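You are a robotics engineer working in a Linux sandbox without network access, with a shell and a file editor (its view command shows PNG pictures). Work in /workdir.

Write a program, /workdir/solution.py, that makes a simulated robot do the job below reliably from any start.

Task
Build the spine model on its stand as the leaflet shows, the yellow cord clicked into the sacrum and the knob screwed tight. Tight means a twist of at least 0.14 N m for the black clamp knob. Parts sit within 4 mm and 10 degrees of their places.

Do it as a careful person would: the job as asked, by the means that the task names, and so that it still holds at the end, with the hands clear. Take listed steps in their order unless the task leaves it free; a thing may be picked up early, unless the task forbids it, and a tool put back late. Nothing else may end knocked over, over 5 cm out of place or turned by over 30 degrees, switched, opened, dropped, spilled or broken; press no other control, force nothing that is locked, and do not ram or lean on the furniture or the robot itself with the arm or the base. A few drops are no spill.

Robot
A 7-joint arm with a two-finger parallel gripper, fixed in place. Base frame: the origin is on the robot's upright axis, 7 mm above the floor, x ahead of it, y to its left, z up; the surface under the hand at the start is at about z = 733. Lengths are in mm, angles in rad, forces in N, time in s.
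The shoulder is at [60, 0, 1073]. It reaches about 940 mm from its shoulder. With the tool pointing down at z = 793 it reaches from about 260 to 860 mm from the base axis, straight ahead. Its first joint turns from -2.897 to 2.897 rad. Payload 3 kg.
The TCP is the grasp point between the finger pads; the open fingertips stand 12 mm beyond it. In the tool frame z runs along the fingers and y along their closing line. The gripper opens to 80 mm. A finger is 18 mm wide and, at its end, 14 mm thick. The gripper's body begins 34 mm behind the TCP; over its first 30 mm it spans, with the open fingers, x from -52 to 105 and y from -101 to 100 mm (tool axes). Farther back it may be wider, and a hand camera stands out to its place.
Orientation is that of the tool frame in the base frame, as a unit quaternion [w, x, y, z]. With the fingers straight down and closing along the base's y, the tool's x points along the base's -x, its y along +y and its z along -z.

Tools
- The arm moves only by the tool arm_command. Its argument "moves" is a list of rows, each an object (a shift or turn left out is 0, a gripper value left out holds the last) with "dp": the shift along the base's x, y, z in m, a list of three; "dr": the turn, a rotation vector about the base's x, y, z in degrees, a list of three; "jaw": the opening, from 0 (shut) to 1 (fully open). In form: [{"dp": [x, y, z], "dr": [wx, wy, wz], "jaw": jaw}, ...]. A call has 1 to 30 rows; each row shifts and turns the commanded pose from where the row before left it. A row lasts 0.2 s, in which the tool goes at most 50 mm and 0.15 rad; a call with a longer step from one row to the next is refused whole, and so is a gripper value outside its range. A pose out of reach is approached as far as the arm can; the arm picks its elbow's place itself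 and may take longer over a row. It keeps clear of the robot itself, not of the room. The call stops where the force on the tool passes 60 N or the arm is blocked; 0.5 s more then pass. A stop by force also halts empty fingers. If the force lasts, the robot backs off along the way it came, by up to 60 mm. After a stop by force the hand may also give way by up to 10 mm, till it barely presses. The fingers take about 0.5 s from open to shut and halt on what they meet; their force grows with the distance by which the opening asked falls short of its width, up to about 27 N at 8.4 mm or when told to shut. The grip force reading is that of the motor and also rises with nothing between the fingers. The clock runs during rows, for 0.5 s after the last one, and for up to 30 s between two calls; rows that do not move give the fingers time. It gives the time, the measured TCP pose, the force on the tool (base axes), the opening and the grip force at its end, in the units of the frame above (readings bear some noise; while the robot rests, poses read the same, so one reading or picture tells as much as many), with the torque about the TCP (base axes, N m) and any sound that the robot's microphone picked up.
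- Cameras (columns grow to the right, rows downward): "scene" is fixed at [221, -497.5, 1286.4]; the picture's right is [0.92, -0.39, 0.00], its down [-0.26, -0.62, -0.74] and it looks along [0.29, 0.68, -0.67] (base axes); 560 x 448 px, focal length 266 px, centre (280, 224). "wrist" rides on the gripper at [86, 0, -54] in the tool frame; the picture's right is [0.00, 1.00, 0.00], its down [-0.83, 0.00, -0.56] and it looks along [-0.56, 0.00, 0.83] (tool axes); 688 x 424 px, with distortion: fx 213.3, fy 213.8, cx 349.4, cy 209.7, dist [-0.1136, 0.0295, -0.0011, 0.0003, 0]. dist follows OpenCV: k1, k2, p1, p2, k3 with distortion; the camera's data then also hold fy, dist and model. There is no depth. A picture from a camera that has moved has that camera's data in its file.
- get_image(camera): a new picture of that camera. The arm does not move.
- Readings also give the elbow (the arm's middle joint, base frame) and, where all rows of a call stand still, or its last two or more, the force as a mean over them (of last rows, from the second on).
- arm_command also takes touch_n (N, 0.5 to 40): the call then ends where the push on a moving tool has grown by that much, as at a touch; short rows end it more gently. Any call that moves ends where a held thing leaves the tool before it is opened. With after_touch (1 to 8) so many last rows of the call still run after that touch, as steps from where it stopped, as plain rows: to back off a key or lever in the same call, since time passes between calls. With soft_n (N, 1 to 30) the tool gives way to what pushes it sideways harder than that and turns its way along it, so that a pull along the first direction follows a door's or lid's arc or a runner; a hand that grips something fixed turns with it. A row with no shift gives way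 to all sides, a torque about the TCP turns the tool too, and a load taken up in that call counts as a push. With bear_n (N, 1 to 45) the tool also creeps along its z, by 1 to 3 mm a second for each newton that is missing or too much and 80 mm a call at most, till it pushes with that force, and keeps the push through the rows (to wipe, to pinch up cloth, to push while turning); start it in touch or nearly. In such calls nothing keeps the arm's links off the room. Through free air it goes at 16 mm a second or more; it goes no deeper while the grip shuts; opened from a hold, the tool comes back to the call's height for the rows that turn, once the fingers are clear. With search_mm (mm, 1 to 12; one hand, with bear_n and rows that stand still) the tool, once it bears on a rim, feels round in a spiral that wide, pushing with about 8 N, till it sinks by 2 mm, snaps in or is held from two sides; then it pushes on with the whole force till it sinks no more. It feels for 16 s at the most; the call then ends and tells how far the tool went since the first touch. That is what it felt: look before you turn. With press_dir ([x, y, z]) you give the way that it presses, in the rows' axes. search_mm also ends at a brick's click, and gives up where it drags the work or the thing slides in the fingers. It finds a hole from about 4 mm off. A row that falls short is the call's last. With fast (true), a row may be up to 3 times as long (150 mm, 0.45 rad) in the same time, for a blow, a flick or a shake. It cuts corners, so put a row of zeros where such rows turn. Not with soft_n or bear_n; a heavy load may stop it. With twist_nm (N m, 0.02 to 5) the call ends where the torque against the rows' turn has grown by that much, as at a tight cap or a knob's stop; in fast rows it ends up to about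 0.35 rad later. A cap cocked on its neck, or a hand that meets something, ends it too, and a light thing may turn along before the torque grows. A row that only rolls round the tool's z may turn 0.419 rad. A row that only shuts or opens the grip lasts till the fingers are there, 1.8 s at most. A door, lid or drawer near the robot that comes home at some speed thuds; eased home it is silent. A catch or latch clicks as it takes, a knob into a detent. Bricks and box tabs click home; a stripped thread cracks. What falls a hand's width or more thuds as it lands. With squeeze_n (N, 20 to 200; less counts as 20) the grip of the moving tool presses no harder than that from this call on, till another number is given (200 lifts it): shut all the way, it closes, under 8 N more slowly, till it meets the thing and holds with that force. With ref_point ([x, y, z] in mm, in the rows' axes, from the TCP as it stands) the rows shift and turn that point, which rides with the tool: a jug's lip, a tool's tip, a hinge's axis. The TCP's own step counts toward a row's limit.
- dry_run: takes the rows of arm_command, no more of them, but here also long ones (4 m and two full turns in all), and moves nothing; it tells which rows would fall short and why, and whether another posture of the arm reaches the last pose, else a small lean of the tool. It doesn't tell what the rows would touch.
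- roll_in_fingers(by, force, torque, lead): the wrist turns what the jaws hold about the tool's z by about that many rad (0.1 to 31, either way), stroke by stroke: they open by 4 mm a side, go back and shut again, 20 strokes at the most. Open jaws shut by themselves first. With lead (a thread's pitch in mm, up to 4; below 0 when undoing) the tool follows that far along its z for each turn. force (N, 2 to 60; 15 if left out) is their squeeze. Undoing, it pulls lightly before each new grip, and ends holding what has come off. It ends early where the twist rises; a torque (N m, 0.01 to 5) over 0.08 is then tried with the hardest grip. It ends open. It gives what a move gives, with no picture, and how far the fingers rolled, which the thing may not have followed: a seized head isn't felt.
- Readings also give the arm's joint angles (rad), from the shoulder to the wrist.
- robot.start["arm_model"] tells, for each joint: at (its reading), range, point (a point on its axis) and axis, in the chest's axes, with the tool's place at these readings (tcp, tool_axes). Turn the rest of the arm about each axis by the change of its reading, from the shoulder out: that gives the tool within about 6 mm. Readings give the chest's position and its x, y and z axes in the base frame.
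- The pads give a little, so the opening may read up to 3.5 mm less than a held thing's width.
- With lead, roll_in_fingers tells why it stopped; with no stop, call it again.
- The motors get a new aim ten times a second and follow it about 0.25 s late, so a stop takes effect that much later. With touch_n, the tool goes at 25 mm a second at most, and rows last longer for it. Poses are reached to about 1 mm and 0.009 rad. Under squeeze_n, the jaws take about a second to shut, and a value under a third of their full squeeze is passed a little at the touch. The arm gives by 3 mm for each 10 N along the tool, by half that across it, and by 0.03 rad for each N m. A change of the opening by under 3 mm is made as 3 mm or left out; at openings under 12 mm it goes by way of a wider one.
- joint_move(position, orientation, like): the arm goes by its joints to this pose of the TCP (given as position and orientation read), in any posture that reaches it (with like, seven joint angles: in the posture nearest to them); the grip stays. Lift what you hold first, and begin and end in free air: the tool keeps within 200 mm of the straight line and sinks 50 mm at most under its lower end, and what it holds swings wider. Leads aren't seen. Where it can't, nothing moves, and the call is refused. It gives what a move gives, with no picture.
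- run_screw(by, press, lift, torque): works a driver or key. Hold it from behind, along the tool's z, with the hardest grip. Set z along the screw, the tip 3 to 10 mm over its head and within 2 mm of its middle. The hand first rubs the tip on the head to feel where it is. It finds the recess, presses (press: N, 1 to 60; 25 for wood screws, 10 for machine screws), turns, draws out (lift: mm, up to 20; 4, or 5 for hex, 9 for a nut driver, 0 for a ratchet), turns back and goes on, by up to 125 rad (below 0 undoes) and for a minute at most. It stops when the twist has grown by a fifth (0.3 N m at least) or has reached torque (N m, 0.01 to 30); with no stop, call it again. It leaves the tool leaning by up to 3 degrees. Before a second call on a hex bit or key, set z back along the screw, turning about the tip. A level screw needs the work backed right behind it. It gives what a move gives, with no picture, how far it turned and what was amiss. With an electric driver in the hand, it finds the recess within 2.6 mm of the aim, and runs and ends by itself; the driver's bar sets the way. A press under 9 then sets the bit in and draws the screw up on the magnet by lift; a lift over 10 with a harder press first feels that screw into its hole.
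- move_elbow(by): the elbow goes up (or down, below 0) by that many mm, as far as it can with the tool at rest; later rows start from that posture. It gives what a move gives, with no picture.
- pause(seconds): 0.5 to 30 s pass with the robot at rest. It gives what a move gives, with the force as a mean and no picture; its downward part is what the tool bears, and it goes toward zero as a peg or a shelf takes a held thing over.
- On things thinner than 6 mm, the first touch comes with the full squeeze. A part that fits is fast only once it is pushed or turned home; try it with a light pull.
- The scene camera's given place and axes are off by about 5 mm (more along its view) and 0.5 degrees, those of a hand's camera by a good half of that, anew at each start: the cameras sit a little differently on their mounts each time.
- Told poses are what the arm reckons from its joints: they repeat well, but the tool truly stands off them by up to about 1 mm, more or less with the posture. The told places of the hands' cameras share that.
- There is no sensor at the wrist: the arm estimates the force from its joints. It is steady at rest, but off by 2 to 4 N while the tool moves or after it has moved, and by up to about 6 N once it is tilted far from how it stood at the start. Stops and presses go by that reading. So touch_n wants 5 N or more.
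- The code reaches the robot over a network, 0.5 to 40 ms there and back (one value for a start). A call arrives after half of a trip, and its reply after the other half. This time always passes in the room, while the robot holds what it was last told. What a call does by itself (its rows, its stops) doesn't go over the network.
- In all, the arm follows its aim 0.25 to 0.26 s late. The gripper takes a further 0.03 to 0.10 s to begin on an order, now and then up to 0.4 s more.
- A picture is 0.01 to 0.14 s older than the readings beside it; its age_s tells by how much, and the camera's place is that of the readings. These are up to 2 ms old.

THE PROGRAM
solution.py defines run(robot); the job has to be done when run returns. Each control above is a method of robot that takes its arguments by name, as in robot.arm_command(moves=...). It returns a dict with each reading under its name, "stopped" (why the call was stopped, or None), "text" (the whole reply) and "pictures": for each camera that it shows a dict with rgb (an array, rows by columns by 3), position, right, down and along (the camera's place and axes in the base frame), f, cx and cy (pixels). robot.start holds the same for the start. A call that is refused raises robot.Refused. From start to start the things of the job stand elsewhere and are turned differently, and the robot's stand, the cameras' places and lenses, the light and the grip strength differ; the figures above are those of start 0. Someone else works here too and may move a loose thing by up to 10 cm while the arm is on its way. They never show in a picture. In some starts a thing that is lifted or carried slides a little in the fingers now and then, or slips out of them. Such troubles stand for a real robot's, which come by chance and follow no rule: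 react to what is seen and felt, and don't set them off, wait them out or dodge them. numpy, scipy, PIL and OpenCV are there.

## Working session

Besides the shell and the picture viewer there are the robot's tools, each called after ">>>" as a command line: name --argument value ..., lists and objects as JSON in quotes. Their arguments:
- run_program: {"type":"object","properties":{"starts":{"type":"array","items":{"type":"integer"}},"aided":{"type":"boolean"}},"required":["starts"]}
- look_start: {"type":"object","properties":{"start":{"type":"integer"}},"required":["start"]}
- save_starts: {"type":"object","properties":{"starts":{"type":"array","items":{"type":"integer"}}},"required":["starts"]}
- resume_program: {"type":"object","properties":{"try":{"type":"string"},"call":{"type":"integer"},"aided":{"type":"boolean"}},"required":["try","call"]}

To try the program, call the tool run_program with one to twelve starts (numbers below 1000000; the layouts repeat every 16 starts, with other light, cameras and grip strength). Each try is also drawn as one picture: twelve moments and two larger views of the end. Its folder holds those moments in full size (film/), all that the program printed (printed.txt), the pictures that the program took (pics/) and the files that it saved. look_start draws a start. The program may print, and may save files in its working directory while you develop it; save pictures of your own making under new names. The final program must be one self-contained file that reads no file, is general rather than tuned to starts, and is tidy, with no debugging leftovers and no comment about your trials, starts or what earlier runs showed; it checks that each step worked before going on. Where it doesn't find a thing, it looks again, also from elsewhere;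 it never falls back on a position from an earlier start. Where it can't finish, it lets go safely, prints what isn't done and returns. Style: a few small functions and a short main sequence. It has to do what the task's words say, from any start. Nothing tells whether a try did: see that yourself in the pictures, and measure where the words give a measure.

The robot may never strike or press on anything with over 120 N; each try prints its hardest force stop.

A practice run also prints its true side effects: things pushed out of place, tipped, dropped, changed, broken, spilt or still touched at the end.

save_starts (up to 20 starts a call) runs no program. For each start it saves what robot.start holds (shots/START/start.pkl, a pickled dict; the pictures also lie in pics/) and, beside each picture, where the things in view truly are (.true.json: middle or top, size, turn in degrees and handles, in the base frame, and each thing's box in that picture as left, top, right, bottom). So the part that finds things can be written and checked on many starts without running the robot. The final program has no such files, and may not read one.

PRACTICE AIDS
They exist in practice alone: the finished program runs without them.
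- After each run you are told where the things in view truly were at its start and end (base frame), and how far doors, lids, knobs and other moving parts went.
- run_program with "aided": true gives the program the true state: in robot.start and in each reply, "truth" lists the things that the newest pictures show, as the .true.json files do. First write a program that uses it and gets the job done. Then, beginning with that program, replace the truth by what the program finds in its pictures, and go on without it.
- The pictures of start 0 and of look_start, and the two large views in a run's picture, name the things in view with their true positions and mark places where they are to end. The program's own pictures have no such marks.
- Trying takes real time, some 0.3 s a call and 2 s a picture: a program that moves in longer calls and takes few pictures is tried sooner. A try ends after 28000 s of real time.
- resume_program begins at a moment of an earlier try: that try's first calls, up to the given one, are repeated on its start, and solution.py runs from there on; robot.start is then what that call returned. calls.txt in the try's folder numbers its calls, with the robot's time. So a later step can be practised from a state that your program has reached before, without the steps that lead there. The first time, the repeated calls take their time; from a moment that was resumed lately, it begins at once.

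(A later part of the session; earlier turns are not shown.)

```bash
cd /workdir && cat src/i_hold.py && cat dbg.py && cat ev.sh lg.sh rep.py
```

```text
# ---------------------------------------------------------------- taking hold

PAD = 7.5           # from the TCP on to where the pads meet a part
GUIDE_LEAN = -50    # leaning this far, the hand can follow a part all the way down the rod
FLAT_LEAN = 65      # and so it can leaning this far the other way, with the camera on top
UPRIGHT_DEPTH = 28  # how far under the rod's tip an upright hand can bring a part's top
# The point between the pads in the part's frame, the hand's yaws, the width beyond the oval's
# and a cost. The first grip fits the part; the others only serve to move it on the table.
GRIPS = {"disc": [((0, 0, -3), (90,), 2, 1), ((0, 0, -3), (0,), 1, 0),
                  ((0, 0, -3), (22, -22, 70, -70, 45, -45), 1, 4)],
         "vertebra": [((0, 0, -9), (90,), -1, 1), ((0, 0, -14), (90, -90), -1, 0),
                      ((0, 0, -14), (75, -75, 105, -105), -1, 3), ((0, 0, -3), (90, -90), 0, 4),
                      ((3, 13, -10), (-28, 152), 26, 6), ((-3, 13, -10), (28, -152), 26, 6)],
         "sacrum": [((0, 11.3, -7), (0, 180), 20, 1), ((0, 11.3, -16), (0, 180), 20, 0)],
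         "cord": [((0, 0, -23), (90, 75, 105), 0, 0)],
         "knob": [((0, 0, -8.5), range(0, 360, 45), 0.6, 0)]}
LEANS = (0, 5, -5, 12, -12, 22, -22, 32, -32, 42, 50)
FITTING_LEANS = {"disc": (0, -10, 10, -20), "vertebra": (0, -12, 12, -24, 24, -36), "cord": LEANS,
                 "sacrum": (GUIDE_LEAN, -42, FLAT_LEAN, -32, 0), "knob": (0,)}
TURNS = {"disc": (0, 180), "cord": range(0, 360, 30), "knob": range(0, 360, 45)}  # that change nothing
# By a fallen part's posture: its grips, and the tilts and heights of its middle at which
# it is let go so that it settles on the next face.
FALLEN_GRIPS = {("vertebra", -180): [((0, 0, -13), (90, -90), -1, 0), ((0, 0, -23), (90, -90), 0, 4)],
                ("vertebra", 90): [((0, 12, -14), (0, 180), 23, 0)],
                ("sacrum", -180): [((0, 11, -41), (0, 180), 19, 0)],
                ("sacrum", -90): [((0, 0, -25), (0, 180), 50, 0)],
                ("knob", -180): [((0, 0, -9), (90, -90), 0.6, 0), ((0, 0, -9), (0, 45, -45), 0.6, 0)],
                ("knob", -90): [((0, 0, -9), (90, -90), 0.6, 0), ((0, -4, -9), (0, 180), 18, 0)],
                ("cord", -90): [((0, 0, z - 120), (90, -90), 0, abs(z) / 20) for z in (0, 45, -45, 90, -90)],
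                ("cord", "leaning"): [((0, y, z - 115), (90, -90), 0, abs(z) / 20 + (4 - y) / 4)
                                      for z in (0, 35, -35, 70, -70) for y in (4, 0)]}
RIGHTING = {("vertebra", -180): [(-60, 55), (-68, 60)], ("vertebra", 90): [(45, 32)],
            ("sacrum", -180): [(-226, 38), (-134, 38)], ("sacrum", -90): [(-45, 37)],
            ("knob", -180): [(-95, 15)], ("knob", -90): [(-10, 12)], ("cord", "leaning"): [(-90, 10)]}


@dataclass
class Hold:
    """How a part is taken, and where it goes."""
    part: Part
    grip: np.ndarray    # the tool's pose in the part's frame
    width: float
    margin: float       # on either side of it, as the fingers come down
    to_part: Way
    to_goal: Way
    goal: Part = None   # the part as it is to lie, unless it goes on the stand

    def opening(self, margin):
        return min(self.width + 2 * margin, 80)

    def in_tool(self, points):
        return place(np.linalg.inv(self.grip), points)


def grips_of(part):
    return FALLEN_GRIPS[part.posture] if part.tilt else GRIPS[part.kind]


def grip_at(point, yaw, lean):
    return hand_pose(point, yaw, lean) @ upright(UP * -PAD, 0)


def leaned(pose, degrees):
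    """The tool's pose once it has leaned over about the point between the pads."""
    return pose @ pose_of(UP * PAD, turn("y", degrees)) @ upright(UP * -PAD, 0)


def lean_of(pose):
    return np.degrees(np.arctan2(pose[2, 0], -pose[2, 2]))


def too_low_by(bench, pose):
    """How far the fingertips, the hand's body, the camera or the cable's plug are too near the table."""
    corners = [(9, 0, 12), (-9, 0, 12), (0, 100, -34), (0, -100, -34), (102, 0, -57), (-53, 0, -45)]
    return max(bench.z + 2.5 - place(pose, corners)[:, 2].min(), 0)


def load_of(bench, part, grip):
    balls = np.array(BODY[part.kind]) * bench.scale
    return np.column_stack([place(np.linalg.inv(grip), balls[:, :3]), balls[:, 3]]).tolist()


def entry_pose(bench, name):
    """A part's pose where its lower end just meets the rod, or the cord's its socket."""
    return upright((bench.socket if name == "cord" else bench.tip) + UP * bench.length(name), bench.stand.yaw)


def paths_to_seat(bench, name, grip):
    """The tool's poses from where it lets a part go up to over the rod, the deepest path first."""
    entry, length = entry_pose(bench, name) @ grip, bench.length(name)
    above = [entry, shifted(entry, UP * 22)]
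    if name in ("cord", "knob"):
        return [[shifted(entry, UP * -bench.scale * (SOCKET_DEPTH if name == "cord" else 8)), *above]]
    depth = bench.tip[2] - bench.stack_top()
    top = shifted(entry, UP * -min(length + UPRIGHT_DEPTH + grip[2, 3] - 4.5, depth))
    if depth - length - UPRIGHT_DEPTH < 30:
        return [[top, *above]]
    lean = GUIDE_LEAN - lean_of(top) if lean_of(top) < FLAT_LEAN - 1 else 0
    seat = entry[2, 3] - depth + 5  # pressed home, it would turn the part under it
    return [[*(shifted(leaned(top, lean), UP * z) for z in np.linspace(seat + gap - top[2, 3], 0, 5)),
             leaned(top, lean - 3 * (lean < -1)), leaned(top, lean * 0.75), leaned(top, lean / 2), top, *above]
            for gap in (0, 12, 30, 55, 85, 125) if seat + gap < top[2, 3]] + [[top, *above]]


def times_tried(bench, grasp):
    return sum(np.linalg.norm((grasp - old)[:3, 3]) < 15 and abs(grasp[:3, 1] @ old[:3, 1]) > 0.98
               for old in bench.tried)


def plan_hold(arm, bench, part, goals, grips, leans, spins, posts):
    """The best hold that can be taken at the part and brought to a goal, or None.

    goals gives, for a grip, the tool's paths down to the goal in order of preference."""
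    best, least, scale, ways = None, np.inf, bench.scale, {}

    def way(poses, opening, load):
        key = (np.round(poses[0], 2) + 0.0).tobytes(), round(lean_of(poses[-1])), round(opening)
        if key not in ways:
            ways[key] = way_to(arm.chain, bench, poses, posts, min(opening, 80), load)
        return ways[key]

    for margin, lean, (point, yaws, extra, base) in product((12, 4), leans, grips):
        base += min(abs(lean - leans[0]) / 6, leans.index(lean) * 1.5)
        for yaw, spin in product(yaws, spins if margin == 12 or not best or best.margin < 12 else ()):
            frame = part.pose @ upright(0 * UP, spin)
            grasp = grip_at(place(frame, np.multiply(point, scale)), part.yaw + yaw + spin * (not part.tilt), lean)
            if too_low_by(bench, grasp) > 6 or best and base + best.to_goal.cost > least - 0.3:
                continue
            grasp = shifted(grasp, UP * too_low_by(bench, grasp))
            grip = np.linalg.inv(frame) @ grasp
            width = (2 * np.hypot(*grip[:2, 1] * OVAL[part.name]) + extra) * scale
            fouls_hand = part.name == "cord" and part.tilt and abs(grip[2, 2]) > 0.4
            load, paths = load_of(bench, part, grip), [] if fouls_hand else goals(grip)
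            to_part = paths and way([shifted(grasp, UP * up) for up in (0, 30, 60)], width + 2 * margin, load)
            for rank, path in enumerate(paths if to_part else []):
                cost = base + to_part.cost + 2 * rank + 6 * times_tried(bench, grasp)
                to_goal = cost < least and way(path, width + 12, load)
                if to_goal and cost + to_goal.cost < least:
                    best, least = Hold(part, grip, width, margin, to_part, to_goal), cost + to_goal.cost
    return best


def plan_fitting(arm, bench, part, posts):
    """A hold that brings a part to the stand, or None; only the cord may lie for that."""
    if part.tilt and part.posture != ("cord", -90):
        return None
    return plan_hold(arm, bench, part, lambda grip: paths_to_seat(bench, part.name, grip), grips_of(part)[:1],
                     FITTING_LEANS[part.kind], TURNS.get(part.kind, (0,)), posts)


def free_spots(arm, bench, posts, near, count=3):
    """A few places on the table within easy reach, the roomiest first."""
    spots = [np.append(arm.chain.shoulder[:2], bench.z) + turn("z", azimuth) @ [radius, 0, 0]
             for radius in range(400, 676, 25) for azimuth in range(-80, 81, 3)]

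    def room(spot):
        gaps = np.hypot(*(posts[:, :2] - spot[:2]).T) - posts[:, 2] - 70 * (posts[:, 3] > bench.z + 70)
        return min(gaps.min(), bench.inside(spot) - 20, 90) - apart(spot, near) / 40

    chosen = []
    for spot in sorted(spots, key=room, reverse=True):
        if all(apart(spot, other) > 70 for other in chosen) and (not chosen or room(spot) > 55):
            chosen.append(spot)
    return chosen[:count]


def plan_move(arm, bench, part, goal, grips, leans, posts):
    """A hold that sets a part down elsewhere on the table, or None.

    A hand that is tilted sideways backs away level, so that its upper finger tips the part over."""
    def paths(grip):
        pose = goal.pose @ grip
        short, back = too_low_by(bench, pose), pose[:3, 1] * pose[2, 1] * [-90, -90, 0]
        return [] if short > 8 else [[shifted(pose, UP * short + by) for by in (back, 0, UP * 30, UP * 60)]]

    if gap_between(bench.posts_of(goal), posts) < 10:
        return None
    hold = plan_hold(arm, bench, part, paths, grips, leans, (0,) if part.tilt else TURNS.get(part.kind, (0,)), posts)
    return hold and replace(hold, goal=goal)


def plan_fetching(arm, bench, part, posts):
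    """A hold that brings a part, as it lies, to a free place where it can be dealt with; or None."""
    if part.posture in (("cord", 0), ("cord", "leaning"), ("vertebra", 90)):
        return None
    under = bench.ground(bench.middle(part))
    for spot, spin in product(free_spots(arm, bench, posts, part.at), (0, 90, -90, 180)):
        goal = Part(part.name, place(upright(spot, spin), part.at - under), part.yaw + spin, part.tilt)
        if plan_fitting(arm, bench, goal, posts) or plan_righting(arm, bench, goal, posts):
            hold = plan_move(arm, bench, part, goal, grips_of(part), LEANS, posts)
            if hold:
                return hold
    return None


def plan_righting(arm, bench, part, posts):
    """A hold that turns a fallen part onto its next face, the hand leaning one way and then the other."""
    for tilt, height in RIGHTING.get(part.posture, []):
        grips = [grip for grip in grips_of(part) if grip[1] == grips_of(part)[0][1]]
        swing = abs(tilt - part.tilt) if 90 in grips[0][1] else 0  # else the hand tilts sideways
        leans = sorted(range(-75, 76, 5), key=lambda lean: abs(2 * abs(lean) - swing))[:24 if swing else 3]
        spots = free_spots(arm, bench, posts, part.at, 8 if part.name == "cord" else 3)
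        for spot, yaw in product(spots, (90, -90, 0, 180)):
            goal = bench.centred(part.name, spot + UP * height * bench.scale,
                                 bearing(spot - arm.chain.shoulder) + yaw, tilt)
            hold = plan_move(arm, bench, part, goal, grips, leans, posts)
            if hold:
                return hold
    return None


def plan_next(arm, bench, part):
    """What to do with a part: fit it, right it, fetch it, or at least clear a neighbour away."""
    plans = [plan_fitting, plan_righting, plan_fetching]
    failures = sum(apart(old[:3, 3], bench.middle(part)) < 25 for old in bench.tried)
    if failures % 2 or bench.tried and bench.propped(part):
        plans.reverse()
    for plan in plans:
        hold = plan(arm, bench, part, bench.posts(without=part))
        if hold:
            return hold
    for other in bench.loose:
        if other is not part and gap_between(bench.posts_of(other), bench.posts_of(part)) < 40:
            hold = look_at(arm, bench, other) and plan_fetching(arm, bench, other, bench.posts(without=other))
            if hold:
                return hold
    raise Trouble(f"the {part.name} is out of reach")


def pick_up(arm, bench, hold):
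    """Take a part and, if it is as wide as it should be, lift it clear of its neighbours."""
    part, (grasp, near, above, _) = hold.part, hold.to_part.poses
    arm.jaws(hold.opening(hold.margin))
    travel(arm, bench, hold.to_part)
    bench.tried.append(grasp)
    if not still_there(bench, arm.picture(), part, exactly=not hold.goal and not part.tilt):
        raise Trouble(f"the {part.name} has been moved")
    arm.settle(near, within=0.8)
    if not arm.line(shifted(grasp, UP), 4, touch_n=10):
        arm.line(above, 15)
        raise Trouble(f"the fingers met something beside the {part.name}")
    arm.settle(grasp)
    pose = grasp @ np.linalg.inv(hold.grip)
    arm.jaws(0)
    slip = (np.linalg.inv(grasp) @ arm.pose)[1, 3]
    hold.grip = np.linalg.inv(pose) @ shifted(arm.pose, -slip * arm.pose[:3, 1])
    log('grip', part.name, arm.opening, hold.width, hold.grip[:3, 3], round(lean_of(grasp)))
    if abs(arm.opening + 1 - hold.width) > (14 if hold.goal else 3) or arm.opening < 3:
        arm.jaws(hold.opening(hold.margin))
        arm.line(above, 15)
        raise Trouble(f"the fingers did not close on the {part.name}")
    hold.width = arm.opening; arm.picture()
    bench.loose.remove(part)
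    if part.posture == ("cord", 0):
        bench.fixed.extend(bench.posts_of(part)[1:])
    arm.load = load_of(bench, part, hold.grip)
    if not arm.shift(UP * 60, 12):
        raise Trouble(f"the {part.name} did not come up")


def check_grip(arm, hold):
    if arm.opening < 3:
        arm.load = []
        raise Trouble(f"the {hold.part.name} slipped out of the fingers")
    if arm.opening < hold.width - 6 and not hold.goal:
        raise Trouble(f"the {hold.part.name} has turned in the fingers")


def still_there(bench, picture, part, exactly):
    """Check a part's place by its outline or, where that does not show, by its colour."""
    if not exactly or not views_of([picture], part.at, 0, 0.3):
        return shows(bench, [picture], part, roughly=True)
    if part.name == "cord":
        model, values = pole_model(CORD_RADIUS * bench.scale, np.arange(16, 170, 5.0)), [*part.at, 0, 0]
    else:
        model, values = oval_model(part.name), [*part.at, part.yaw, bench.scale]
    values, share = fit_outline([picture], model, values, [0, 1], (2, 1))
    log('still', part.name, values[:3] - part.at, share)
    return share > 0.2 and apart(values, part.at) < 4.5


def let_go(arm, hold):
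    arm.jaws(hold.opening(6))
    arm.load = []


def put_down(arm, bench, hold):
    """Set the held part on the table at its goal."""
    way, goal = hold.to_goal, hold.goal
    check_grip(arm, hold)
    travel(arm, bench, way)
    arm.settle(way.poses[-2], within=0.8)
    arm.line(shifted(way.poses[-4], UP * -2), 2.5, touch_n=8)
    check_grip(arm, hold)
    log('down', goal); arm.picture()
    let_go(arm, hold)
    arm.shift(way.poses[0][:3, 3] - way.poses[-4][:3, 3], 3, touch_n=15)
    arm.shift(UP * 60, 15)
    bench.loose.append(goal)


def put_back(arm, bench, hold):
    """Return the held part to where it was taken, or else set it on whatever is under it."""
    try:
        put_down(arm, bench, replace(hold, to_goal=hold.to_part, goal=hold.part))
    finally:
        if arm.load:
            arm.shift(UP * (bench.z - arm.pose[2, 3]), 5, touch_n=8)
            let_go(arm, hold)
            arm.shift(UP * 60, 15)




import pickle as _pk, time as _tm
np.set_printoptions(precision=2,suppress=True,linewidth=220)
_CALLS=[-1]; _PICS=[]; _LOG=open('log.txt','w'); _T0=_tm.time(); _TRUTH={}
import builtins as _bi
def log(*a): _bi.print(*a,file=_LOG,flush=True)
def _picture(self):
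    _CALLS[0]+=1
    o=self.robot.get_image(camera="wrist"); data=o["pictures"]["wrist"]; _TRUTH['t']=o.get('truth')
    _PICS.append(dict(data={k:v for k,v in data.items() if k!='rgb'},tool=self.pose,opening=self.opening,mount=self.mount.copy(),truth=o.get('truth')))
    _pk.dump(_PICS,open('pics.pkl','wb')); log('   pic',len(_PICS)-1)
    p=Picture(data,self.pose,self.opening,self.mount); p.n=len(_PICS)-1
    return p
Arm.picture=_picture
_note=Arm.note
def _n(self,r):
    _CALLS[0]+=1
    _note(self,r)
    extra={k:(v if not isinstance(v,str) else v[:70]) for k,v in r.items() if k not in('time','position','force','moment','gripper_width','finger_force','stopped','text','pictures','truth','orientation','joint angles','elbow','chest position','chest axes','arm_model','mean force') and not k.startswith('joints')}
    log("   >",_CALLS[0],r["time"],'(%d)'%(_tm.time()-_T0),r['position'],'F',r['force'],'Mz',r['moment'][2],'w',r['gripper_width'],'q',self.joints,extra or '')
    return r
Arm.note=_n
def save(arm,bench):
    log('STEP',len(bench.built),'call',_CALLS[0])
    d={k:v for k,v in bench.__dict__.items()}; d['loose']=[p.__dict__ for p in bench.loose]; d['stand']=[bench.stand.__dict__]
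    _pk.dump(d,open('bench.pkl','wb')); _pk.dump((d,arm.mount),open('state%d.pkl'%_CALLS[0],'wb'))
def restore(robot,run,call):
    arm=Arm(robot); d,m=_pk.load(open(f'/workdir/runs/{run}/state{call}.pkl','rb')); arm.mount[:]=m; _CALLS[0]=call
    d['loose']=[Part(**p) for p in d['loose']]; d['stand']=Part(**d['stand'][0]); return arm,Bench(**d)
def knob_truth():
    return [(t['name'][:5],[int(c) for c in t['centre']],int(t['yaw']),t['tilt']) for t in _TRUTH['t'] or [] if 'knob' in t['name'] or 'stand' in t['name']]
#!/bin/bash
# ev.sh RUN [extra regex]: events of the tries of a run
for d in /workdir/runs/$1_*; do echo "== $d"; grep -E "^(DROPPED|DONE|FAILED|KNOBON|TROUBLE|CRASH|LAID|CORD|[A-Za-z]*Error|$2)" $d/log.txt | sed -E 's/Part\(name=//g; s/np.float64//g; s/array//g; s/(\.[0-9]{2})[0-9]+/\1/g' | cut -c1-${3:-170}; done
#!/bin/bash
# lg.sh run [regex]
grep -v '^   ' runs/$1/log.txt | grep -E "${2:-.}" | sed -E 's/Part\(name=//g; s/np.float64//g; s/at=array//g; s/array//g; s/([0-9]\.[0-9]{2})[0-9]+/\1/g; s/ +/ /g; s/[()]//g'
def rep(f,*pairs):
    f='src/'+f+'.py'; s=open(f).read()
    for a,b in zip(pairs[::2],pairs[1::2]):
        assert s.count(a)==1,(f,s.count(a),a[:60]); s=s.replace(a,b)
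    open(f,'w').write(s)
def fn(f,name,text):
    "replace a top-level def/class"
    import re
    f='src/'+f+'.py'; s=open(f).read()
    m=re.search(r'^(def|class) '+name+r'\b.*?(?=^\S|\Z)',s,re.S|re.M); assert m,name
    s=s[:m.start()]+(text.strip('\n')+'\n\n\n' if text.strip() else '')+s[m.end():]; open(f,'w').write(s)
```

```bash
cd /workdir && cp -r src src_v7 && ./mk.sh && cat x12.py && cat src/a_head.py src/d_arm.py src/g_survey.py src/h_find.py
```

```text
import traceback as _tb
_run=run
def run(robot):
    try: _run(robot)
    except Exception:
        log('CRASH',_tb.format_exc()); print('CRASH',_tb.format_exc()[-200:])
    Arm(robot).picture()
"""Build the spine model: sacrum, cord, six discs and six vertebrae in turn, then the knob.

Lengths are in mm and angles in degrees (joint angles in rad). Poses are 4 x 4 matrices.
A part's frame sits in the middle of its top face, on its rod hole, with y toward the cord.
Sizes are those of the nominal kit; the kit's scale and the table's height are measured.
"""
from collections import Counter
from contextlib import contextmanager
from copy import copy
from dataclasses import dataclass, field, replace
from itertools import combinations, cycle, product

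import cv2
import numpy as np
from scipy import ndimage
from scipy.optimize import least_squares
from scipy.spatial.transform import Rotation

# The leaflet's steps 2 to 16.
ORDER = ["sacrum", "cord", "grey disc", "L5", "red disc", "L4", "grey disc", "L3",
         "grey disc", "L2", "grey disc", "L1", "grey disc", "T12", "knob"]
HEIGHT = {"sacrum": 50.0, "cord": 242.0, "disc": 10.0, "vertebra": 26.0, "knob": 18.0, "stand": 16.0}
COLOUR = {"grey disc": "grey", "red disc": "red", "cord": "yellow", "knob": "dark"}  # all else is bone
OVAL = {"grey disc": (22.7, 15.9), "red disc": (22.7, 15.9), "sacrum": (28.0, 18.5),
        "L5": (27.1, 18.0), "L4": (25.8, 17.4), "L3": (24.5, 17.0), "L2": (23.2, 16.6),
        "L1": (21.9, 16.3), "T12": (20.6, 16.0), "vertebra": (25.0, 17.0), "knob": (13.7, 13.7),
        "cord": (5.0, 5.0)}
# The vertebrae's tips as log colours against the bone: red, orange, green, blue, purple, black.
VERTEBRAE = {"L5": (0.85, 0.1), "L4": (0.48, -0.5), "L3": (-0.65, -0.35), "L2": (-0.5, 0.63),
             "L1": (0.26, 0.73), "T12": (-0.07, 0.16)}
ROD_HEIGHT, ROD_RADIUS = 294.0, 3.0
CORD_LENGTH, CORD_RADIUS, CORD_OFFSET, SOCKET_DEPTH = 230.0, 5.0, 28.0, 28.0
UP = np.array([0.0, 0.0, 1.0])


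class Trouble(Exception):
    """A step did not work out."""


# ---------------------------------------------------------------- geometry

def turn(axis, degrees):
    return Rotation.from_euler(axis, degrees, degrees=True).as_matrix()


def pose_of(position, rotation):
    pose = np.eye(4)
    pose[:3, :3], pose[:3, 3] = rotation, position
    return pose


def upright(position, yaw):
    return pose_of(position, turn("z", yaw))


def hand_pose(position, yaw, lean=0.0):
    """Fingers down, the camera looking toward yaw; a positive lean raises the camera."""
    return pose_of(position, turn("z", yaw) @ turn("y", 180 + lean))


def shifted(pose, shift):
    return pose_of(pose[:3, 3] + shift, pose[:3, :3])


def place(pose, points):
    return np.asarray(points, float) @ pose[:3, :3].T + pose[:3, 3]


def bearing(vector):
    return np.degrees(np.arctan2(vector[1], vector[0]))


def wrap(angle, period=360.0):
    return (angle + period / 2) % period - period / 2


def unit(vectors):
    return vectors / np.maximum(np.linalg.norm(vectors, axis=-1, keepdims=True), 1e-9)


def apart(a, b):
    """Horizontal distance."""
    return float(np.hypot(a[0] - b[0], a[1] - b[1]))


def circle(count):
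    angles = np.arange(count) * 2 * np.pi / count
    return np.stack([np.cos(angles), np.sin(angles), 0 * angles], -1)


def difference(start, goal):
    """Shift and rotation vector from one pose to another, also for stacks of poses."""
    rotation = goal[..., :3, :3] @ np.swapaxes(start[..., :3, :3], -1, -2)
    return goal[..., :3, 3] - start[..., :3, 3], Rotation.from_matrix(rotation).as_rotvec()


def poses_between(start, goal, count):
    shift, twist = difference(start, goal)
    return np.array([pose_of(start[:3, 3] + shift * t,
                             Rotation.from_rotvec(twist * t).as_matrix() @ start[:3, :3])
                     for t in np.linspace(0, 1, count)])


# ---------------------------------------------------------------- the robot

class Arm:
    """The robot's controls, with its newest readings."""

    def __init__(self, robot):
        self.robot, self.chain = robot, Chain(robot.start)
        self.mount, self.sounds = np.eye(4), ""
        self.load = []  # balls that cover the held part
        self.note(robot.start)

    def note(self, reply):
        w, x, y, z = reply["orientation"]
        self.pose = pose_of(reply["position"], Rotation.from_quat([x, y, z, w]).as_matrix())
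        self.joints, self.opening = np.array(reply["joint angles"]), reply["gripper_width"]
        self.sounds += str(reply.get("heard", ""))
        self.reply = reply
        return reply

    def send(self, rows, **options):
        return self.note(self.robot.arm_command(moves=rows, **options))

    def line(self, goal, step=40.0, radians=0.14, **options):
        """Move straight to a pose, so far each row; tells whether nothing stopped the move."""
        shift, twist = difference(self.pose, goal)
        count = 1 + int(max(np.linalg.norm(shift) / step, np.linalg.norm(twist) / radians))
        row = {"dp": (shift / count / 1000).tolist(), "dr": np.degrees(twist / count).tolist()}
        return not any(self.send([row] * min(30, count - done), **options)["stopped"]
                       for done in range(0, count, 30))

    def shift(self, by, step=40.0, **options):
        return self.line(shifted(self.pose, by), step, **options)

    def settle(self, goal, point=(0, 0, 0), within=0.35, rounds=5):
        """Bring a point that rides with the tool exactly over its place at the goal."""
        self.line(goal, 20)
        for done in range(rounds):
            miss = (place(goal, point) - place(self.pose, point)) * [1, 1, done < 2]
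            askew = np.degrees(np.linalg.norm(difference(self.pose, goal)[1])) > 0.6
            if np.linalg.norm(miss * [1, 1, 0.5]) < within and not askew:
                break
            self.line(goal if askew else shifted(self.pose, miss))

    def swing(self, goal, joints, halvings=3):
        """Move by the joints, in shorter legs where the robot finds no way at once."""
        x, y, z, w = Rotation.from_matrix(goal[:3, :3]).as_quat().tolist()
        try:
            return not self.note(self.robot.joint_move(
                position=goal[:3, 3].tolist(), orientation=[w, x, y, z], like=joints.tolist()))["stopped"]
        except self.robot.Refused as refusal:
            log('REFUSED', refusal, goal[:3, 3], joints)
            if not halvings:
                return self.line(goal, touch_n=12)
        half = (self.joints + joints) / 2
        via = self.chain.frames(half[None])[0, 6]
        via[2, 3] = max(via[2, 3], min(self.pose[2, 3], goal[2, 3]))
        return self.swing(via, half, halvings - 1) and self.swing(goal, joints, halvings - 1)

    def roll(self, degrees, step=23.0, **options):
        """Turn the hand clockwise about its own axis; tells whether nothing stopped it."""
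        count = 1 + int(abs(degrees) / step)
        return not self.send([{"dr": (self.pose[:3, 2] * degrees / count).tolist()}] * count, **options)["stopped"]

    def jaws(self, opening):
        self.send([{"jaw": float(np.clip(opening / 80, 0, 1))}])

    def picture(self):
        data = self.robot.get_image(camera="wrist")["pictures"]["wrist"]
        return Picture(data, self.pose, self.opening, self.mount)


# ---------------------------------------------------------------- looking round

TABLE_MIDDLE, TABLE_HALF = (550, 0), 950  # the square that is searched
RADII = (600, 440, 660, 520)              # of the arcs from which it is seen


def overview(arm, height, radius):
    """Pictures of the whole table from high above, and the table's colour."""
    def shoot(azimuth):
        pose = hand_pose(turn("z", azimuth) @ [radius, 0, 0] + [*arm.chain.shoulder[:2], height], azimuth, 12)
        if not arm.swing(pose, arm.chain.postures(pose, [0])[0]):
            raise Trouble("the arm was stopped while looking round")
        return arm.picture()

    def is_table(picture, azimuth, distance):
        spot = turn("z", azimuth) @ [distance, 0, 0] + [*arm.chain.shoulder[:2], height - 390]
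        bare, seen = picture.sample(colour_mask(picture, colour, "table").astype(np.float32),
                                    Grid(spot, 80, 8).points)
        return (bare * seen).sum() > 0.3 * seen.sum()

    arm.shift(UP * max(height - arm.pose[2, 3], 0))
    pictures = [arm.picture(), shoot(0)]
    colour = np.median(pictures[1].colour[30:250, 170:520].reshape(-1, 3), axis=0)
    for side in (-1, 1):
        pictures.append(shoot(side * 20))
        for azimuth in (side * 40, side * 60):
            if not any(is_table(pictures[-1], azimuth + side * 15, radius + more) for more in (0, 200)):
                break
            pictures.append(shoot(azimuth))
    return pictures, colour


def survey(arm, radius):
    """Find the table, the stand and every part, roughly."""
    pictures, colour = overview(arm, arm.chain.floor + 390, radius)
    bench = Bench(colour, arm.chain.floor)
    map_table(bench, pictures, Grid([*TABLE_MIDDLE, bench.z], 1300, 4.0))
    set_stand(bench, find_stand(bench, pictures, TABLE_MIDDLE, TABLE_HALF, [0, 1, 2, 3, 4]))
    take_stock(arm, bench, pictures, [other for other in RADII if other != radius][:2])
    if "cord" in bench.missing() or bench.missing().total() > 2:
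        raise Trouble("could not make out every " + ", ".join(bench.missing()))
    return bench, pictures


def list_parts(bench, pictures):
    """Note all loose parts that can be made out in the pictures; returns the doubtful ones."""
    pictures = [picture.without(bench.model_posts(), bench.stand.at[2]) for picture in pictures]
    cord = "cord" not in bench.built and find_cord(bench, pictures)
    bench.loose = [cord] if cord else [part for part in bench.loose if part.name == "cord"]
    if bench.loose:
        pictures = [picture.without(bench.posts_of(bench.loose[0])[:1], bench.z + 20) for picture in pictures]
    spotted = spot_parts(bench, pictures, TABLE_MIDDLE, TABLE_HALF)
    spotted += filter(None, [find_knob(bench, pictures, TABLE_MIDDLE, TABLE_HALF)])
    doubtful = []
    for part in spotted:
        if all(apart(part.at, other.at) > 22 or other.name == "cord" for other in bench.loose):
            found = locate_in(bench, pictures, part)
            (bench.loose if found else doubtful).append(found or part)
    log('parts', [p.name[:4] for p in bench.loose], doubtful)
    return doubtful


def take_stock(arm, bench, pictures, radii):
    """Note the loose parts, and add pictures from further arcs as long as some are missing."""
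    doubtful = list_parts(bench, pictures)
    for radius in radii:
        if bench.missing():
            pictures += overview(arm, bench.z + 390, radius)[0]
            doubtful = list_parts(bench, pictures)
    needed = [part for part in doubtful if part.kind in bench.missing()]
    bench.loose = needed + [part for part in bench.loose
                            if part.name == "cord" or all(apart(part.at, other.at) > 22 for other in needed)]


def set_stand(bench, values):
    bench.stand, bench.scale = Part("stand", values[:3], values[3]), values[4]
    bench.z = values[2] - bench.height("stand")
    bench.tip = np.append(values[:2], bench.z + ROD_HEIGHT * bench.scale)
    for part in bench.loose:
        if not part.tilt:
            part.at = bench.ground(part.at) + UP * bench.height(part.name)


def calibrate(arm, bench, pictures):
    """Look at a disc from all sides, then find the camera's true place from the holes seen."""
    discs = [part for part in bench.loose if part.kind == "disc"]
    tall = [bench.stand] + [part for part in bench.loose if part.name == "cord"]
    disc = max(discs, key=lambda d: min(240, *(apart(d.at, t.at) for t in tall))
               - 0.5 * abs(apart(d.at, arm.chain.shoulder) - 480))
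    azimuth = bearing(disc.at - arm.chain.shoulder)
    for yaw, lean in ((-95, 0), (-5, 0), (0, 30), (90, 0), (170, 0)):
        pictures.append(look_from(arm, bench, (
            hand_pose(disc.at + UP * height, azimuth + yaw + aside, lean)
            for height in (45, 80) for aside in (0, 20, -20))))
    pictures[:] = filter(None, pictures)
    for reach in (8.0, 2.5):
        adjust_mount(arm.mount, bench, pictures, reach)
    close = [p for p in pictures if np.linalg.norm(p.camera[:3, 3] - disc.at) < 220]
    holes = [find_hole(picture, disc.at, 2, 3.7 * bench.scale) for picture in close]
    log('disc', disc, bench.z, [h if h is None else h - disc.at for h in holes])
    if sum(hole is not None for hole in holes) < max(len(close) - 1, 3):
        raise Trouble("the disc that was looked at has been moved")
    set_stand(bench, find_stand(bench, pictures, bench.stand.at, 200, [0, 1, 3, 4]))


def adjust_mount(mount, bench, pictures, reach):
    """Fit the mount's error and the holes' places so that all sightings agree."""
    parts = [part for part in bench.loose if part.kind in ("disc", "vertebra", "sacrum")]
    sightings = []
    for picture in pictures:
        holes = [(index, find_hole(picture, part.at, reach, 3.7 * bench.scale))
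                 for index, part in enumerate(parts) if views_of([picture], part.at, 10, 0.6)]
        holes = [(index, hole) for index, hole in holes if hole is not None]
        if holes:
            indices, points = map(np.array, zip(*holes))
            doubt = np.hypot(0.2, 60 / np.linalg.norm(points - picture.camera[:3, 3], axis=1))
            sightings.append((picture, indices, picture.project(points), doubt[:, None]))
    before = np.array([part.at for part in parts])
    doubts = np.ravel([(15, 15, bench.height(part.name) / 20) for part in parts])

    def misses(numbers):
        mount[:] = pose_of(numbers[:3], Rotation.from_rotvec(numbers[3:6] / 500).as_matrix())
        points = before + numbers[6:].reshape(-1, 3)
        return np.concatenate([((picture.project(points[indices]) - pixels) / doubt).ravel()
                               for picture, indices, pixels, doubt in sightings]
                              + [numbers[:6] / 3, numbers[6:] / doubts])

    result = least_squares(misses, np.zeros(6 + before.size), loss="soft_l1", max_nfev=30)
    if np.median(np.abs(misses(result.x))) > 2:
        raise Trouble("the pictures do not agree with each other")
    for part, at in zip(parts, before + result.x[6:].reshape(-1, 3)):
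        part.at = at


def feel_height(arm, bench, point):
    """The true height of a surface that is believed to be at a point, by the shut fingertips."""
    arm.jaws(0)
    azimuth = bearing(point - arm.chain.shoulder)
    pose = go_to(arm, bench, (hand_pose(point + UP * 40, azimuth + yaw) for yaw in (0, 45, -45, 90, -90, 135)))
    if pose is None or arm.line(shifted(pose, UP * -52), 1.8, touch_n=7):
        raise Trouble("nothing was felt where the pictures showed it")
    height = arm.pose[2, 3] - 12
    arm.line(pose)
    arm.jaws(80)
    log('felt', point, height)
    return height


def measure_rod(arm, bench):
    """Feel the rod's height, which gives the kit's scale, and see where exactly it stands."""
    felt_at = bench.tip
    scale = (feel_height(arm, bench, felt_at) - bench.z) / ROD_HEIGHT
    set_stand(bench, np.array([*felt_at[:2], bench.z + HEIGHT["stand"] * scale, bench.stand.yaw, scale]))
    pictures = look_round(arm, bench, bench.tip, 4)
    set_stand(bench, rod_seen(bench, pictures, find_stand(bench, pictures, bench.stand.at, 240, [0, 1, 3])))
    if apart(felt_at, bench.tip) > 15:
        raise Trouble("the stand has been moved")


def plate_seen(bench, pictures, turned=0.0):
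    """The stand's place, yaw and scale by its plate, and the share of the plate's edge that was found."""
    values, share = fit_outline(pictures, plate_model(), [*bench.stand.at, bench.stand.yaw + turned, bench.scale],
                                [0, 1, 3], (12, 6, 3, 2))
    log('stand', values[:2] - bench.tip[:2], round(values[3] - bench.stand.yaw, 1), round(share, 2))
    return values, share


def rod_seen(bench, pictures, plate):
    """The same values with the exact place of the rod, where that shows."""
    bare = np.clip(bench.tip[2] - bench.stack_top() - bench.height("vertebra") - 1, 9, 60)
    model = pole_model(ROD_RADIUS * bench.scale, np.linspace(3, bare, 30))
    tips = Grid([*plate[:2], bench.tip[2]], 4, 0.8).points.reshape(-1, 3)
    rod, share = fit_outline(pictures, model, best_fit(pictures, model, ([*tip, 0, 0] for tip in tips)),
                             [0, 1], (1.5, 1.0, 0.8))
    log('rod', rod[:2] - plate[:2], rod[:2] - bench.tip[:2], round(share, 2))
    return np.append(rod[:2], plate[2:]) if share > 0.3 else plate


def check_stand(arm, bench):
    """Look at the light stand from all sides and note where it is now; returns the pictures."""
    for _ in range(3):
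        before, pictures = bench.tip, look_round(arm, bench, bench.tip, 4)
        plate, share = plate_seen(bench, pictures)
        if share < 0.4:
            plate = find_stand(bench, pictures, bench.stand.at, 240, [0, 1, 3])
        set_stand(bench, rod_seen(bench, pictures, plate))
        if apart(before, bench.tip) < 10:
            return pictures
    raise Trouble("the stand does not keep its place")


def prepare(arm):
    """Survey the table, calibrate the camera and measure the rod; all again if that fails."""
    for radius in (600, 560, 640, 520, 600):
        bench, arm.mount = None, np.eye(4)
        try:
            bench, pictures = survey(arm, radius)
            spot = free_spots(arm, bench, bench.posts(), bench.stand.at)[0]
            level = feel_height(arm, bench, spot) + bench.height("stand")
            set_stand(bench, np.array([*bench.stand.at[:2], level, bench.stand.yaw, bench.scale]))
            calibrate(arm, bench, pictures)
            measure_rod(arm, bench)
            draw_stand_in(arm, bench)
            return bench
        except Trouble as trouble:
            print(f"Looking again: {trouble}.")
            if bench:
                rise(arm, bench)
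    raise Trouble("the kit could not be made out")


def measure_cord(arm, bench, guess):
    """The upright cord whose top is near the guess, or None."""
    pictures = look_round(arm, bench, guess, 3)
    values, share = fit_pole(pictures, guess, CORD_RADIUS * bench.scale, np.geomspace(16, 170, 30), [0, 1, 3, 4])
    log('cord', guess, values[:3], values[3:] * 230, share)
    cord = Part("cord", values[:3])
    return cord if share > 0.5 and shows(bench, pictures, cord) else None


def look_at(arm, bench, part, again=True):
    """Look closely at a part, twice if it is on its side, and note its exact pose; tells whether it is there."""
    if part.posture == ("cord", 0):
        found = measure_cord(arm, bench, part.at)
    elif part.posture == ("cord", "leaning") and bench.propped(part):
        found = part  # it will be laid flat and measured then
    else:
        large = part.name == "cord" or part.posture == ("vertebra", 90)
        face = bench.ground(bench.middle(part)) + UP * (110 if large else bench.height(part.name))
        picture = look_from(arm, bench, over(arm, face, (130, 200, 300, 400)))
        guess = Part(part.name, bench.ground(face) + UP * bench.height(part.name))
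        found = picture and examine(bench, picture, guess, bench.propped(part))
    log('look_at', part, found)
    if not found:
        return False
    part.name, part.at, part.yaw, part.tilt = found.name, found.at, found.yaw, found.tilt
    return look_at(arm, bench, part, False) if again and abs(part.tilt) == 90 else True


def search(arm, bench, radii=RADII):
    """Look over the whole table again, and note where the loose things are now."""
    rise(arm, bench)
    take_stock(arm, bench, overview(arm, bench.z + 390, radii[0])[0], radii[1:3])


def find(arm, bench, name):
    """The nearest loose part of that name, or a fallen one that may be it, freshly measured."""
    for attempt in range(len(RADII)):
        if attempt:
            search(arm, bench, np.roll(RADII, attempt - 1))
        alike = [part for part in bench.loose if part.name == name or part.kind == kind_of(name) == "vertebra"]
        for part in sorted(alike, key=lambda p: (p.name != name, p.name in VERTEBRAE, apart(p.at, bench.tip))):
            there = look_at(arm, bench, part)
            if there and (part.name == name or part.tilt):
                return part
            if not there and not attempt:
                break
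    raise Trouble(f"the {name} was not found")
```

>>> run_program --starts '[96]' --aided true

```text
start 96: the program ran to its end; ended at 920 s after 464 calls; force stops 0; side effects: none; picture: runs/035_start96/film.png
truly, at the start (base frame, mm): model stand middle [476.0, -76.0, 881.0], turned 113.0 degrees; model sacrum middle [695.0, 102.0, 758.0], turned 25.0 degrees; grey spinal disc middle [583.0, -302.0, 738.0], turned 54.0 degrees; red tipped vertebra middle [690.0, 584.0, 748.0], turned -140.0 degrees; red spinal disc middle [522.0, 139.0, 738.0], turned 126.0 degrees; orange tipped vertebra middle [374.0, 278.0, 748.0], turned -131.0 degrees; grey spinal disc middle [747.0, -256.0, 738.0], turned 84.0 degrees; green tipped vertebra middle [735.0, 262.0, 748.0], turned -48.0 degrees; grey spinal disc middle [443.0, -224.0, 738.0], turned -115.0 degrees; blue tipped vertebra middle [875.0, -210.0, 748.0], turned -152.0 degrees; grey spinal disc middle [721.0, -65.0, 738.0], turned 148.0 degrees; purple tipped vertebra middle [355.0, 485.0, 748.0], turned -48.0 degrees; grey spinal disc middle [794.0, 8.0, 738.0], turned -26.0 degrees; black tipped vertebra middle [619.0, 386.0, 748.0], turned 32.0 degrees; yellow spinal cord rod middle [798.0, -147.0, 861.0], turned 13.0 degrees; black clamp knob middle [811.0, -81.0, 742.0], turned -99.0 degrees
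truly, at the end (base frame, mm): model stand middle [476.0, -75.0, 881.0], turned 113.0 degrees; model sacrum middle [473.0, -77.0, 774.0], turned 114.0 degrees; grey spinal disc middle [583.0, -302.0, 738.0], turned 54.0 degrees; red tipped vertebra middle [695.0, 682.0, 748.0], turned -134.0 degrees; red spinal disc middle [522.0, 139.0, 738.0], turned 126.0 degrees; orange tipped vertebra middle [374.0, 278.0, 748.0], turned -131.0 degrees; grey spinal disc middle [747.0, -256.0, 738.0], turned 84.0 degrees; green tipped vertebra middle [735.0, 262.0, 748.0], turned -48.0 degrees; grey spinal disc middle [486.0, -72.0, 804.0], turned -71.0 degrees; blue tipped vertebra middle [875.0, -210.0, 748.0], turned -152.0 degrees; grey spinal disc middle [721.0, -65.0, 738.0], turned 148.0 degrees; purple tipped vertebra middle [355.0, 485.0, 748.0], turned -48.0 degrees; grey spinal disc middle [794.0, 8.0, 738.0], turned -26.0 degrees; black tipped vertebra middle [619.0, 386.0, 748.0], turned 32.0 degrees; yellow spinal cord rod middle [459.0, -83.0, 887.0], turned 126.0 degrees; black clamp knob middle [811.0, -81.0, 742.0], turned -99.0 degrees
Trying again: the L5 is out of reach.
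Trying again: the L5 is out of reach.
Trying again: the L5 is out of reach.
Trying again: the L5 is out of reach.
Trying again: the L5 is out of reach.
Trying again: the L5 is out of reach.
Trying again: the L5 is out of reach.
Trying again: the L5 is out of reach.
Trying again: the L5 is out of reach.
Trying again: the L5 is out of reach.
Stopped: the L5 could not be fitted. Not done: L5, red disc, L4, grey disc, L3, grey disc, L2, grey disc, L1, grey disc, T12, knob.
```

```bash
cd /workdir && ./lg.sh 035_start96 | head -70 | cut -c1-200; grep -m1 -A0 "chest" runs/035_start96/calls.txt | head -2; cat src/b_kin.py | sed -n 1,104p
```

```text
line 7678 7278 170.02 [ 793.57 -146.89 858.95] -0.25
knob 0.65
parts ['cord', 'sacr', 'L2', 'L3', 'L4', 'T12', 'L1', 'L5', 'grey', 'grey', 'grey', 'grey', 'grey', 'red ', 'knob'] []
felt [593.13 215.52 731.45] 733.2
disc 'red disc', [522.27, 138.83, 742.74], yaw=131.10, tilt=0.0 733.2 [[0.38, 0.29, 0. ], [ 0.51, 0.32, -0. ], [0.41, 0.5 , 0. ], [-0.53, 0.47, -0. ], [ 0.27, 0.08, -0. ]]
felt [ 485.15 -72.76 1029.06] 1030.6
rod [0. 0.16] [0.55 0.53] 0.67
DRAW [0. 0. 0.]
STEP 0 call 44
notch 0.82
look_at 'sacrum', [699.59, 89.75, 783.75], yaw=25.76, tilt=0.0 'sacrum', [700.26, 90.55, 783.75], yaw=25.45, tilt=0.0
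shows sacrum 13.2
grip sacrum 56.7 57.66 [-4.95 11.43 -2.25] -50
feed sacrum -1.3 [-1.1, -0.8, -0.6] False
model [ True] [-0.27 0.52 -0.15 2.16 0.65 1.27 -2.86] 9.69
feed sacrum -2.0 [-1.6, -2.1, 0.3] False
real [ True] [-0.28 0.52 -0.13 2.17 0.65 1.26 -2.86] gap 3.0
seated sacrum
inspect sacrum
stand [ 0.11 -0.04] -0.0 0.89
rod [0.01 0.39] [0.11 0.35] 0.67
shows sacrum 40.2
socket [459.75 -82.96 799.94] [[460.05, -83.28, 799.94], [460.05, -83.58, 799.94], [459.39, -83.57, 799.94], [459.84, -83.26, 799.94]]
STEP 1 call 87
cord [ 793.57 -146.89 977.99] [ 797.43 -146.62 978.99] [-1.14 0.76] 0.76
shows cord 56.1
look_at 'cord', [ 793.57, -146.89, 977.99], yaw=0.0, tilt=0.0 'cord', [ 797.43, -146.62, 978.99], yaw=0.0, tilt=0.0
still cord [ 0.3 -0.76 0. ] 1.0
grip cord 10.1 10.11 [ -0.2 -0.76 -15.89] 0
stand [ 0.79 -0.48] -0.0 0.92
feed cord -0.7 [1.2, 0.4, -0.4] False
seated cord
inspect cord
stand [-0.1 -0.47] 0.1 0.86
rod [-0.14 0.2 ] [-0.24 -0.27] 0.71
shows cord 75.0
STEP 2 call 130
bore 0.06
look_at 'grey disc', [ 442.18, -224.74, 743.28], yaw=65.01, tilt=0.0 'grey disc', [ 442.67, -225.08, 743.28], yaw=64.51, tilt=0.0
still grey disc [-0.71 0.47 0. ] 0.95
grip grey disc 46.5 47.95 [-0. -1.46 6.02] -10
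stand [0.74 0.14] 0.0 0.91
feed grey disc -1.5 [2.2, -0.3, -0.8] False
model [ True] [ 0.24 0.59 -0.27 2. -0.2 1.38 -3.47] 10.65
feed grey disc 0.1 [7.1, 0.5, 3.2] False
real [ True] [ 0.23 0.59 -0.26 2. -0.2 1.38 -3.47] gap 4.9
seated grey disc
inspect grey disc
stand [0.24 0.37] 0.4 0.91
rod [-0.13 0.29] [0.11 0.65] 0.71
shows grey disc 39.6
askew grey disc 22.5 0.94 [ 0.87 -0.42]
inspect grey disc
stand [ 0.1 -0.12] -0.1 0.86
rod [-0.02 0.24] [0.08 0.12] 0.77
shows grey disc 40.2
askew grey disc -4.9 0.96 [ 1.17 -0.77]
STEP 3 call 199
lying L5 34.85 82.00 -495 -446
look_at 'L5', [675.78, 599.24, 759.47], yaw=219.34, tilt=0.0 None
knob 0.88
parts ['L2', 'L3', 'L4', 'T12', 'L1', 'L5', 'grey', 'grey', 'grey', 'grey', 'red ', 'knob'] []
letters 0.79
look_at 'L5', [678.5 , 698.2 , 759.47], yaw=228.29, tilt=0.0 'L5', [678.29, 697.52, 759.47], yaw=225.02, tilt=0.0
TROUBLE the L5 is out of reach
STEP 3 call 220
inspect L5
stand [ 0.09 -0.45] 0.0 0.88
rod [0.03 0.49] [0.12 0.04] 0.67
shows L5 -32.4
# ---------------------------------------------------------------- the arm's shape

# Per joint: link length, offset and twist, then the sign and zero of its reading.
CHAIN = [(0, 0, 0, 1, 0), (0, 0, -90, 1, 0), (0, 316, 90, 1, 0), (82.5, 0, 90, -1, 0),
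         (-82.5, 384, -90, 1, 0), (0, 0, 90, -1, np.pi), (88, 207, 90, 1, np.pi)]
LINKS = [pose_of(turn("x", twist) @ [length, 0, offset], turn("x", twist))
         for length, offset, twist, _, _ in CHAIN]
# Balls (x, y, z, radius) that cover the elbow, the forearm, the wrist and the hand.
BALLS = {
    3: [(0, 0, -55, 75), (0, 0, 55, 75), (-82, 70, 0, 72)],
    4: [(0, 0, -280, 70), (0, 0, -220, 68), (0, 50, -180, 58), (0, 80, -130, 48),
        (0, 88, -90, 48), (0, 92, -50, 48), (0, 80, 0, 62), (0, 30, 0, 62)],
    5: [(0, 0, 8, 60), (45, 0, 0, 56), (88, 35, 0, 54), (88, -15, 0, 54)],
    6: [(0, 0, -175, 50), (0, 0, -135, 50), (0, -62, -122, 30),
        (40, 0, -100, 14), (62, 0, -100, 14), (84, 0, -95, 16)]
       + [(x, y, z, radius) for y in (-8, 8) for x, z, radius in ((88, -78, 24), (84, -62, 16))]
       + [(-38, y, z, 14) for y in (-8, 8) for z in (-59, -80, -100)]
       + [(x, y, -44, 10) for x in (-9, 9) for y in range(-91, 92, 14)]
       + [(0, y, z, 19) for y in range(-84, 85, 21) for z in (-62, -82)],
}


def finger_balls(opening):
    return [(0, side * (opening / 2 + out), z, radius) for side in (-1, 1)
            for out, z, radius in ((7, 3, 9), (12, -10, 11), (18, -24, 12))]


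class Chain:
    """Kinematics of the arm, for many sets of joint angles at once."""

    def __init__(self, start):
        model = start["arm_model"]
        chest = pose_of(start["chest position"], np.array(start["chest axes"]).T)
        self.shoulder = place(chest, model["point"][0])
        self.low, self.high = (np.array(model["range"]) + [0.06, -0.06]).T
        self.floor = self.shoulder[2] - 333  # the table's top, give or take a centimetre
        self.low[3] = 0.56   # the elbow stays a little short of stretched
        self.high[5] = 2.45  # and the hand clear of the forearm

    def frames(self, joints):
        frame, frames = upright(self.shoulder, 0), []
        for link, (*_, sign, zero), reading in zip(LINKS, CHAIN, joints.T):
            angle = sign * reading + zero
            spin = np.tile(np.eye(4), (len(joints), 1, 1))
            spin[:, 0, 0] = spin[:, 1, 1] = np.cos(angle)
            spin[:, 1, 0], spin[:, 0, 1] = np.sin(angle), -np.sin(angle)
            frame = frame @ link @ spin
            frames.append(frame)
        return np.stack(frames, 1)

    def solve(self, joints, goals, rounds=8, swivel=1.0):
        """The joint angles nearest to the given ones at the goals, and which got there."""
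        freedom, signs = np.array([1, 1, swivel, 1, 1, 1, 1])[:, None], np.array(CHAIN)[:, 3:4]
        for _ in range(rounds):
            frames = self.frames(joints)
            shift, twist = difference(frames[:, 6], goals)
            error = np.hstack([shift / 1000, twist])
            reached = np.abs(error).max(1) < 5e-4
            if reached.all():
                break
            axes, levers = frames[:, :, :3, 2] * signs, frames[:, 6:, :3, 3] - frames[:, :, :3, 3]
            effect = np.concatenate([np.cross(axes, levers / 1000), axes], -1)
            normal = np.swapaxes(effect, 1, 2) @ (freedom * effect) + 1e-6 * np.eye(6)
            step = ((freedom * effect) @ np.linalg.solve(normal, error[..., None]))[..., 0]
            step /= np.maximum(1, np.abs(step).max(1, keepdims=True) / 0.35)
            joints = np.clip(joints + step, self.low, self.high)
        return joints, reached

    def postures(self, goal, swivels):
        """Joint angles that reach a pose, with the elbow swung aside by these amounts."""
        azimuth = np.radians(bearing(goal[:3, 3] - self.shoulder))
        roll = azimuth - np.radians(bearing(goal[:3, 1]) - 90)
        middle = (self.low[6] + self.high[6]) / 2
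        roll = middle + wrap(roll - middle, 2 * np.pi)
        seeds = np.array([[azimuth - 0.7 * s, 0.5, s, 1.7, 0, 0.9, roll] for s in swivels])
        joints, reached = self.solve(seeds, goal, rounds=25, swivel=0.0)
        return joints[reached]

    def follow(self, joints, paths):
        """Joint angles along paths of poses, and which paths can be followed."""
        steps, possible = [], True
        for goals in np.swapaxes(paths, 0, 1):
            joints, reached = self.solve(joints, goals)
            possible = possible & reached
            steps.append(joints)
        return np.stack(steps, 1), possible

    def clearance(self, joints, posts, carried):
        """Per set of joint angles, the least gap to upright posts (x, y, radius, top) or from arm to table."""
        frames = self.frames(joints)
        centres, radii = [], []
        for link, balls in BALLS.items():
            balls = np.array(balls + carried if link == 6 else balls, float)
            centres.append(np.einsum("nij,kj->nki", frames[:, link, :3, :3], balls[:, :3])
                           + frames[:, link, None, :3, 3])
            radii.append(balls[:, 3] + (8 if link < 6 else 0))
        x, y, z = np.concatenate(centres, 1).astype(np.float32).transpose(2, 0, 1)[..., None]
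        posts = np.asarray(posts, np.float32)
        aside = np.maximum(np.sqrt((x - posts[:, 0]) ** 2 + (y - posts[:, 1]) ** 2) - posts[:, 2], 0)
        gaps = np.sqrt((aside ** 2 + np.maximum(z - posts[:, 3], 0) ** 2).min(-1))
        radii = np.concatenate(radii)
        return (np.where(radii > 45, np.minimum(gaps, z[..., 0] - self.floor), gaps) - radii).min(1)
```

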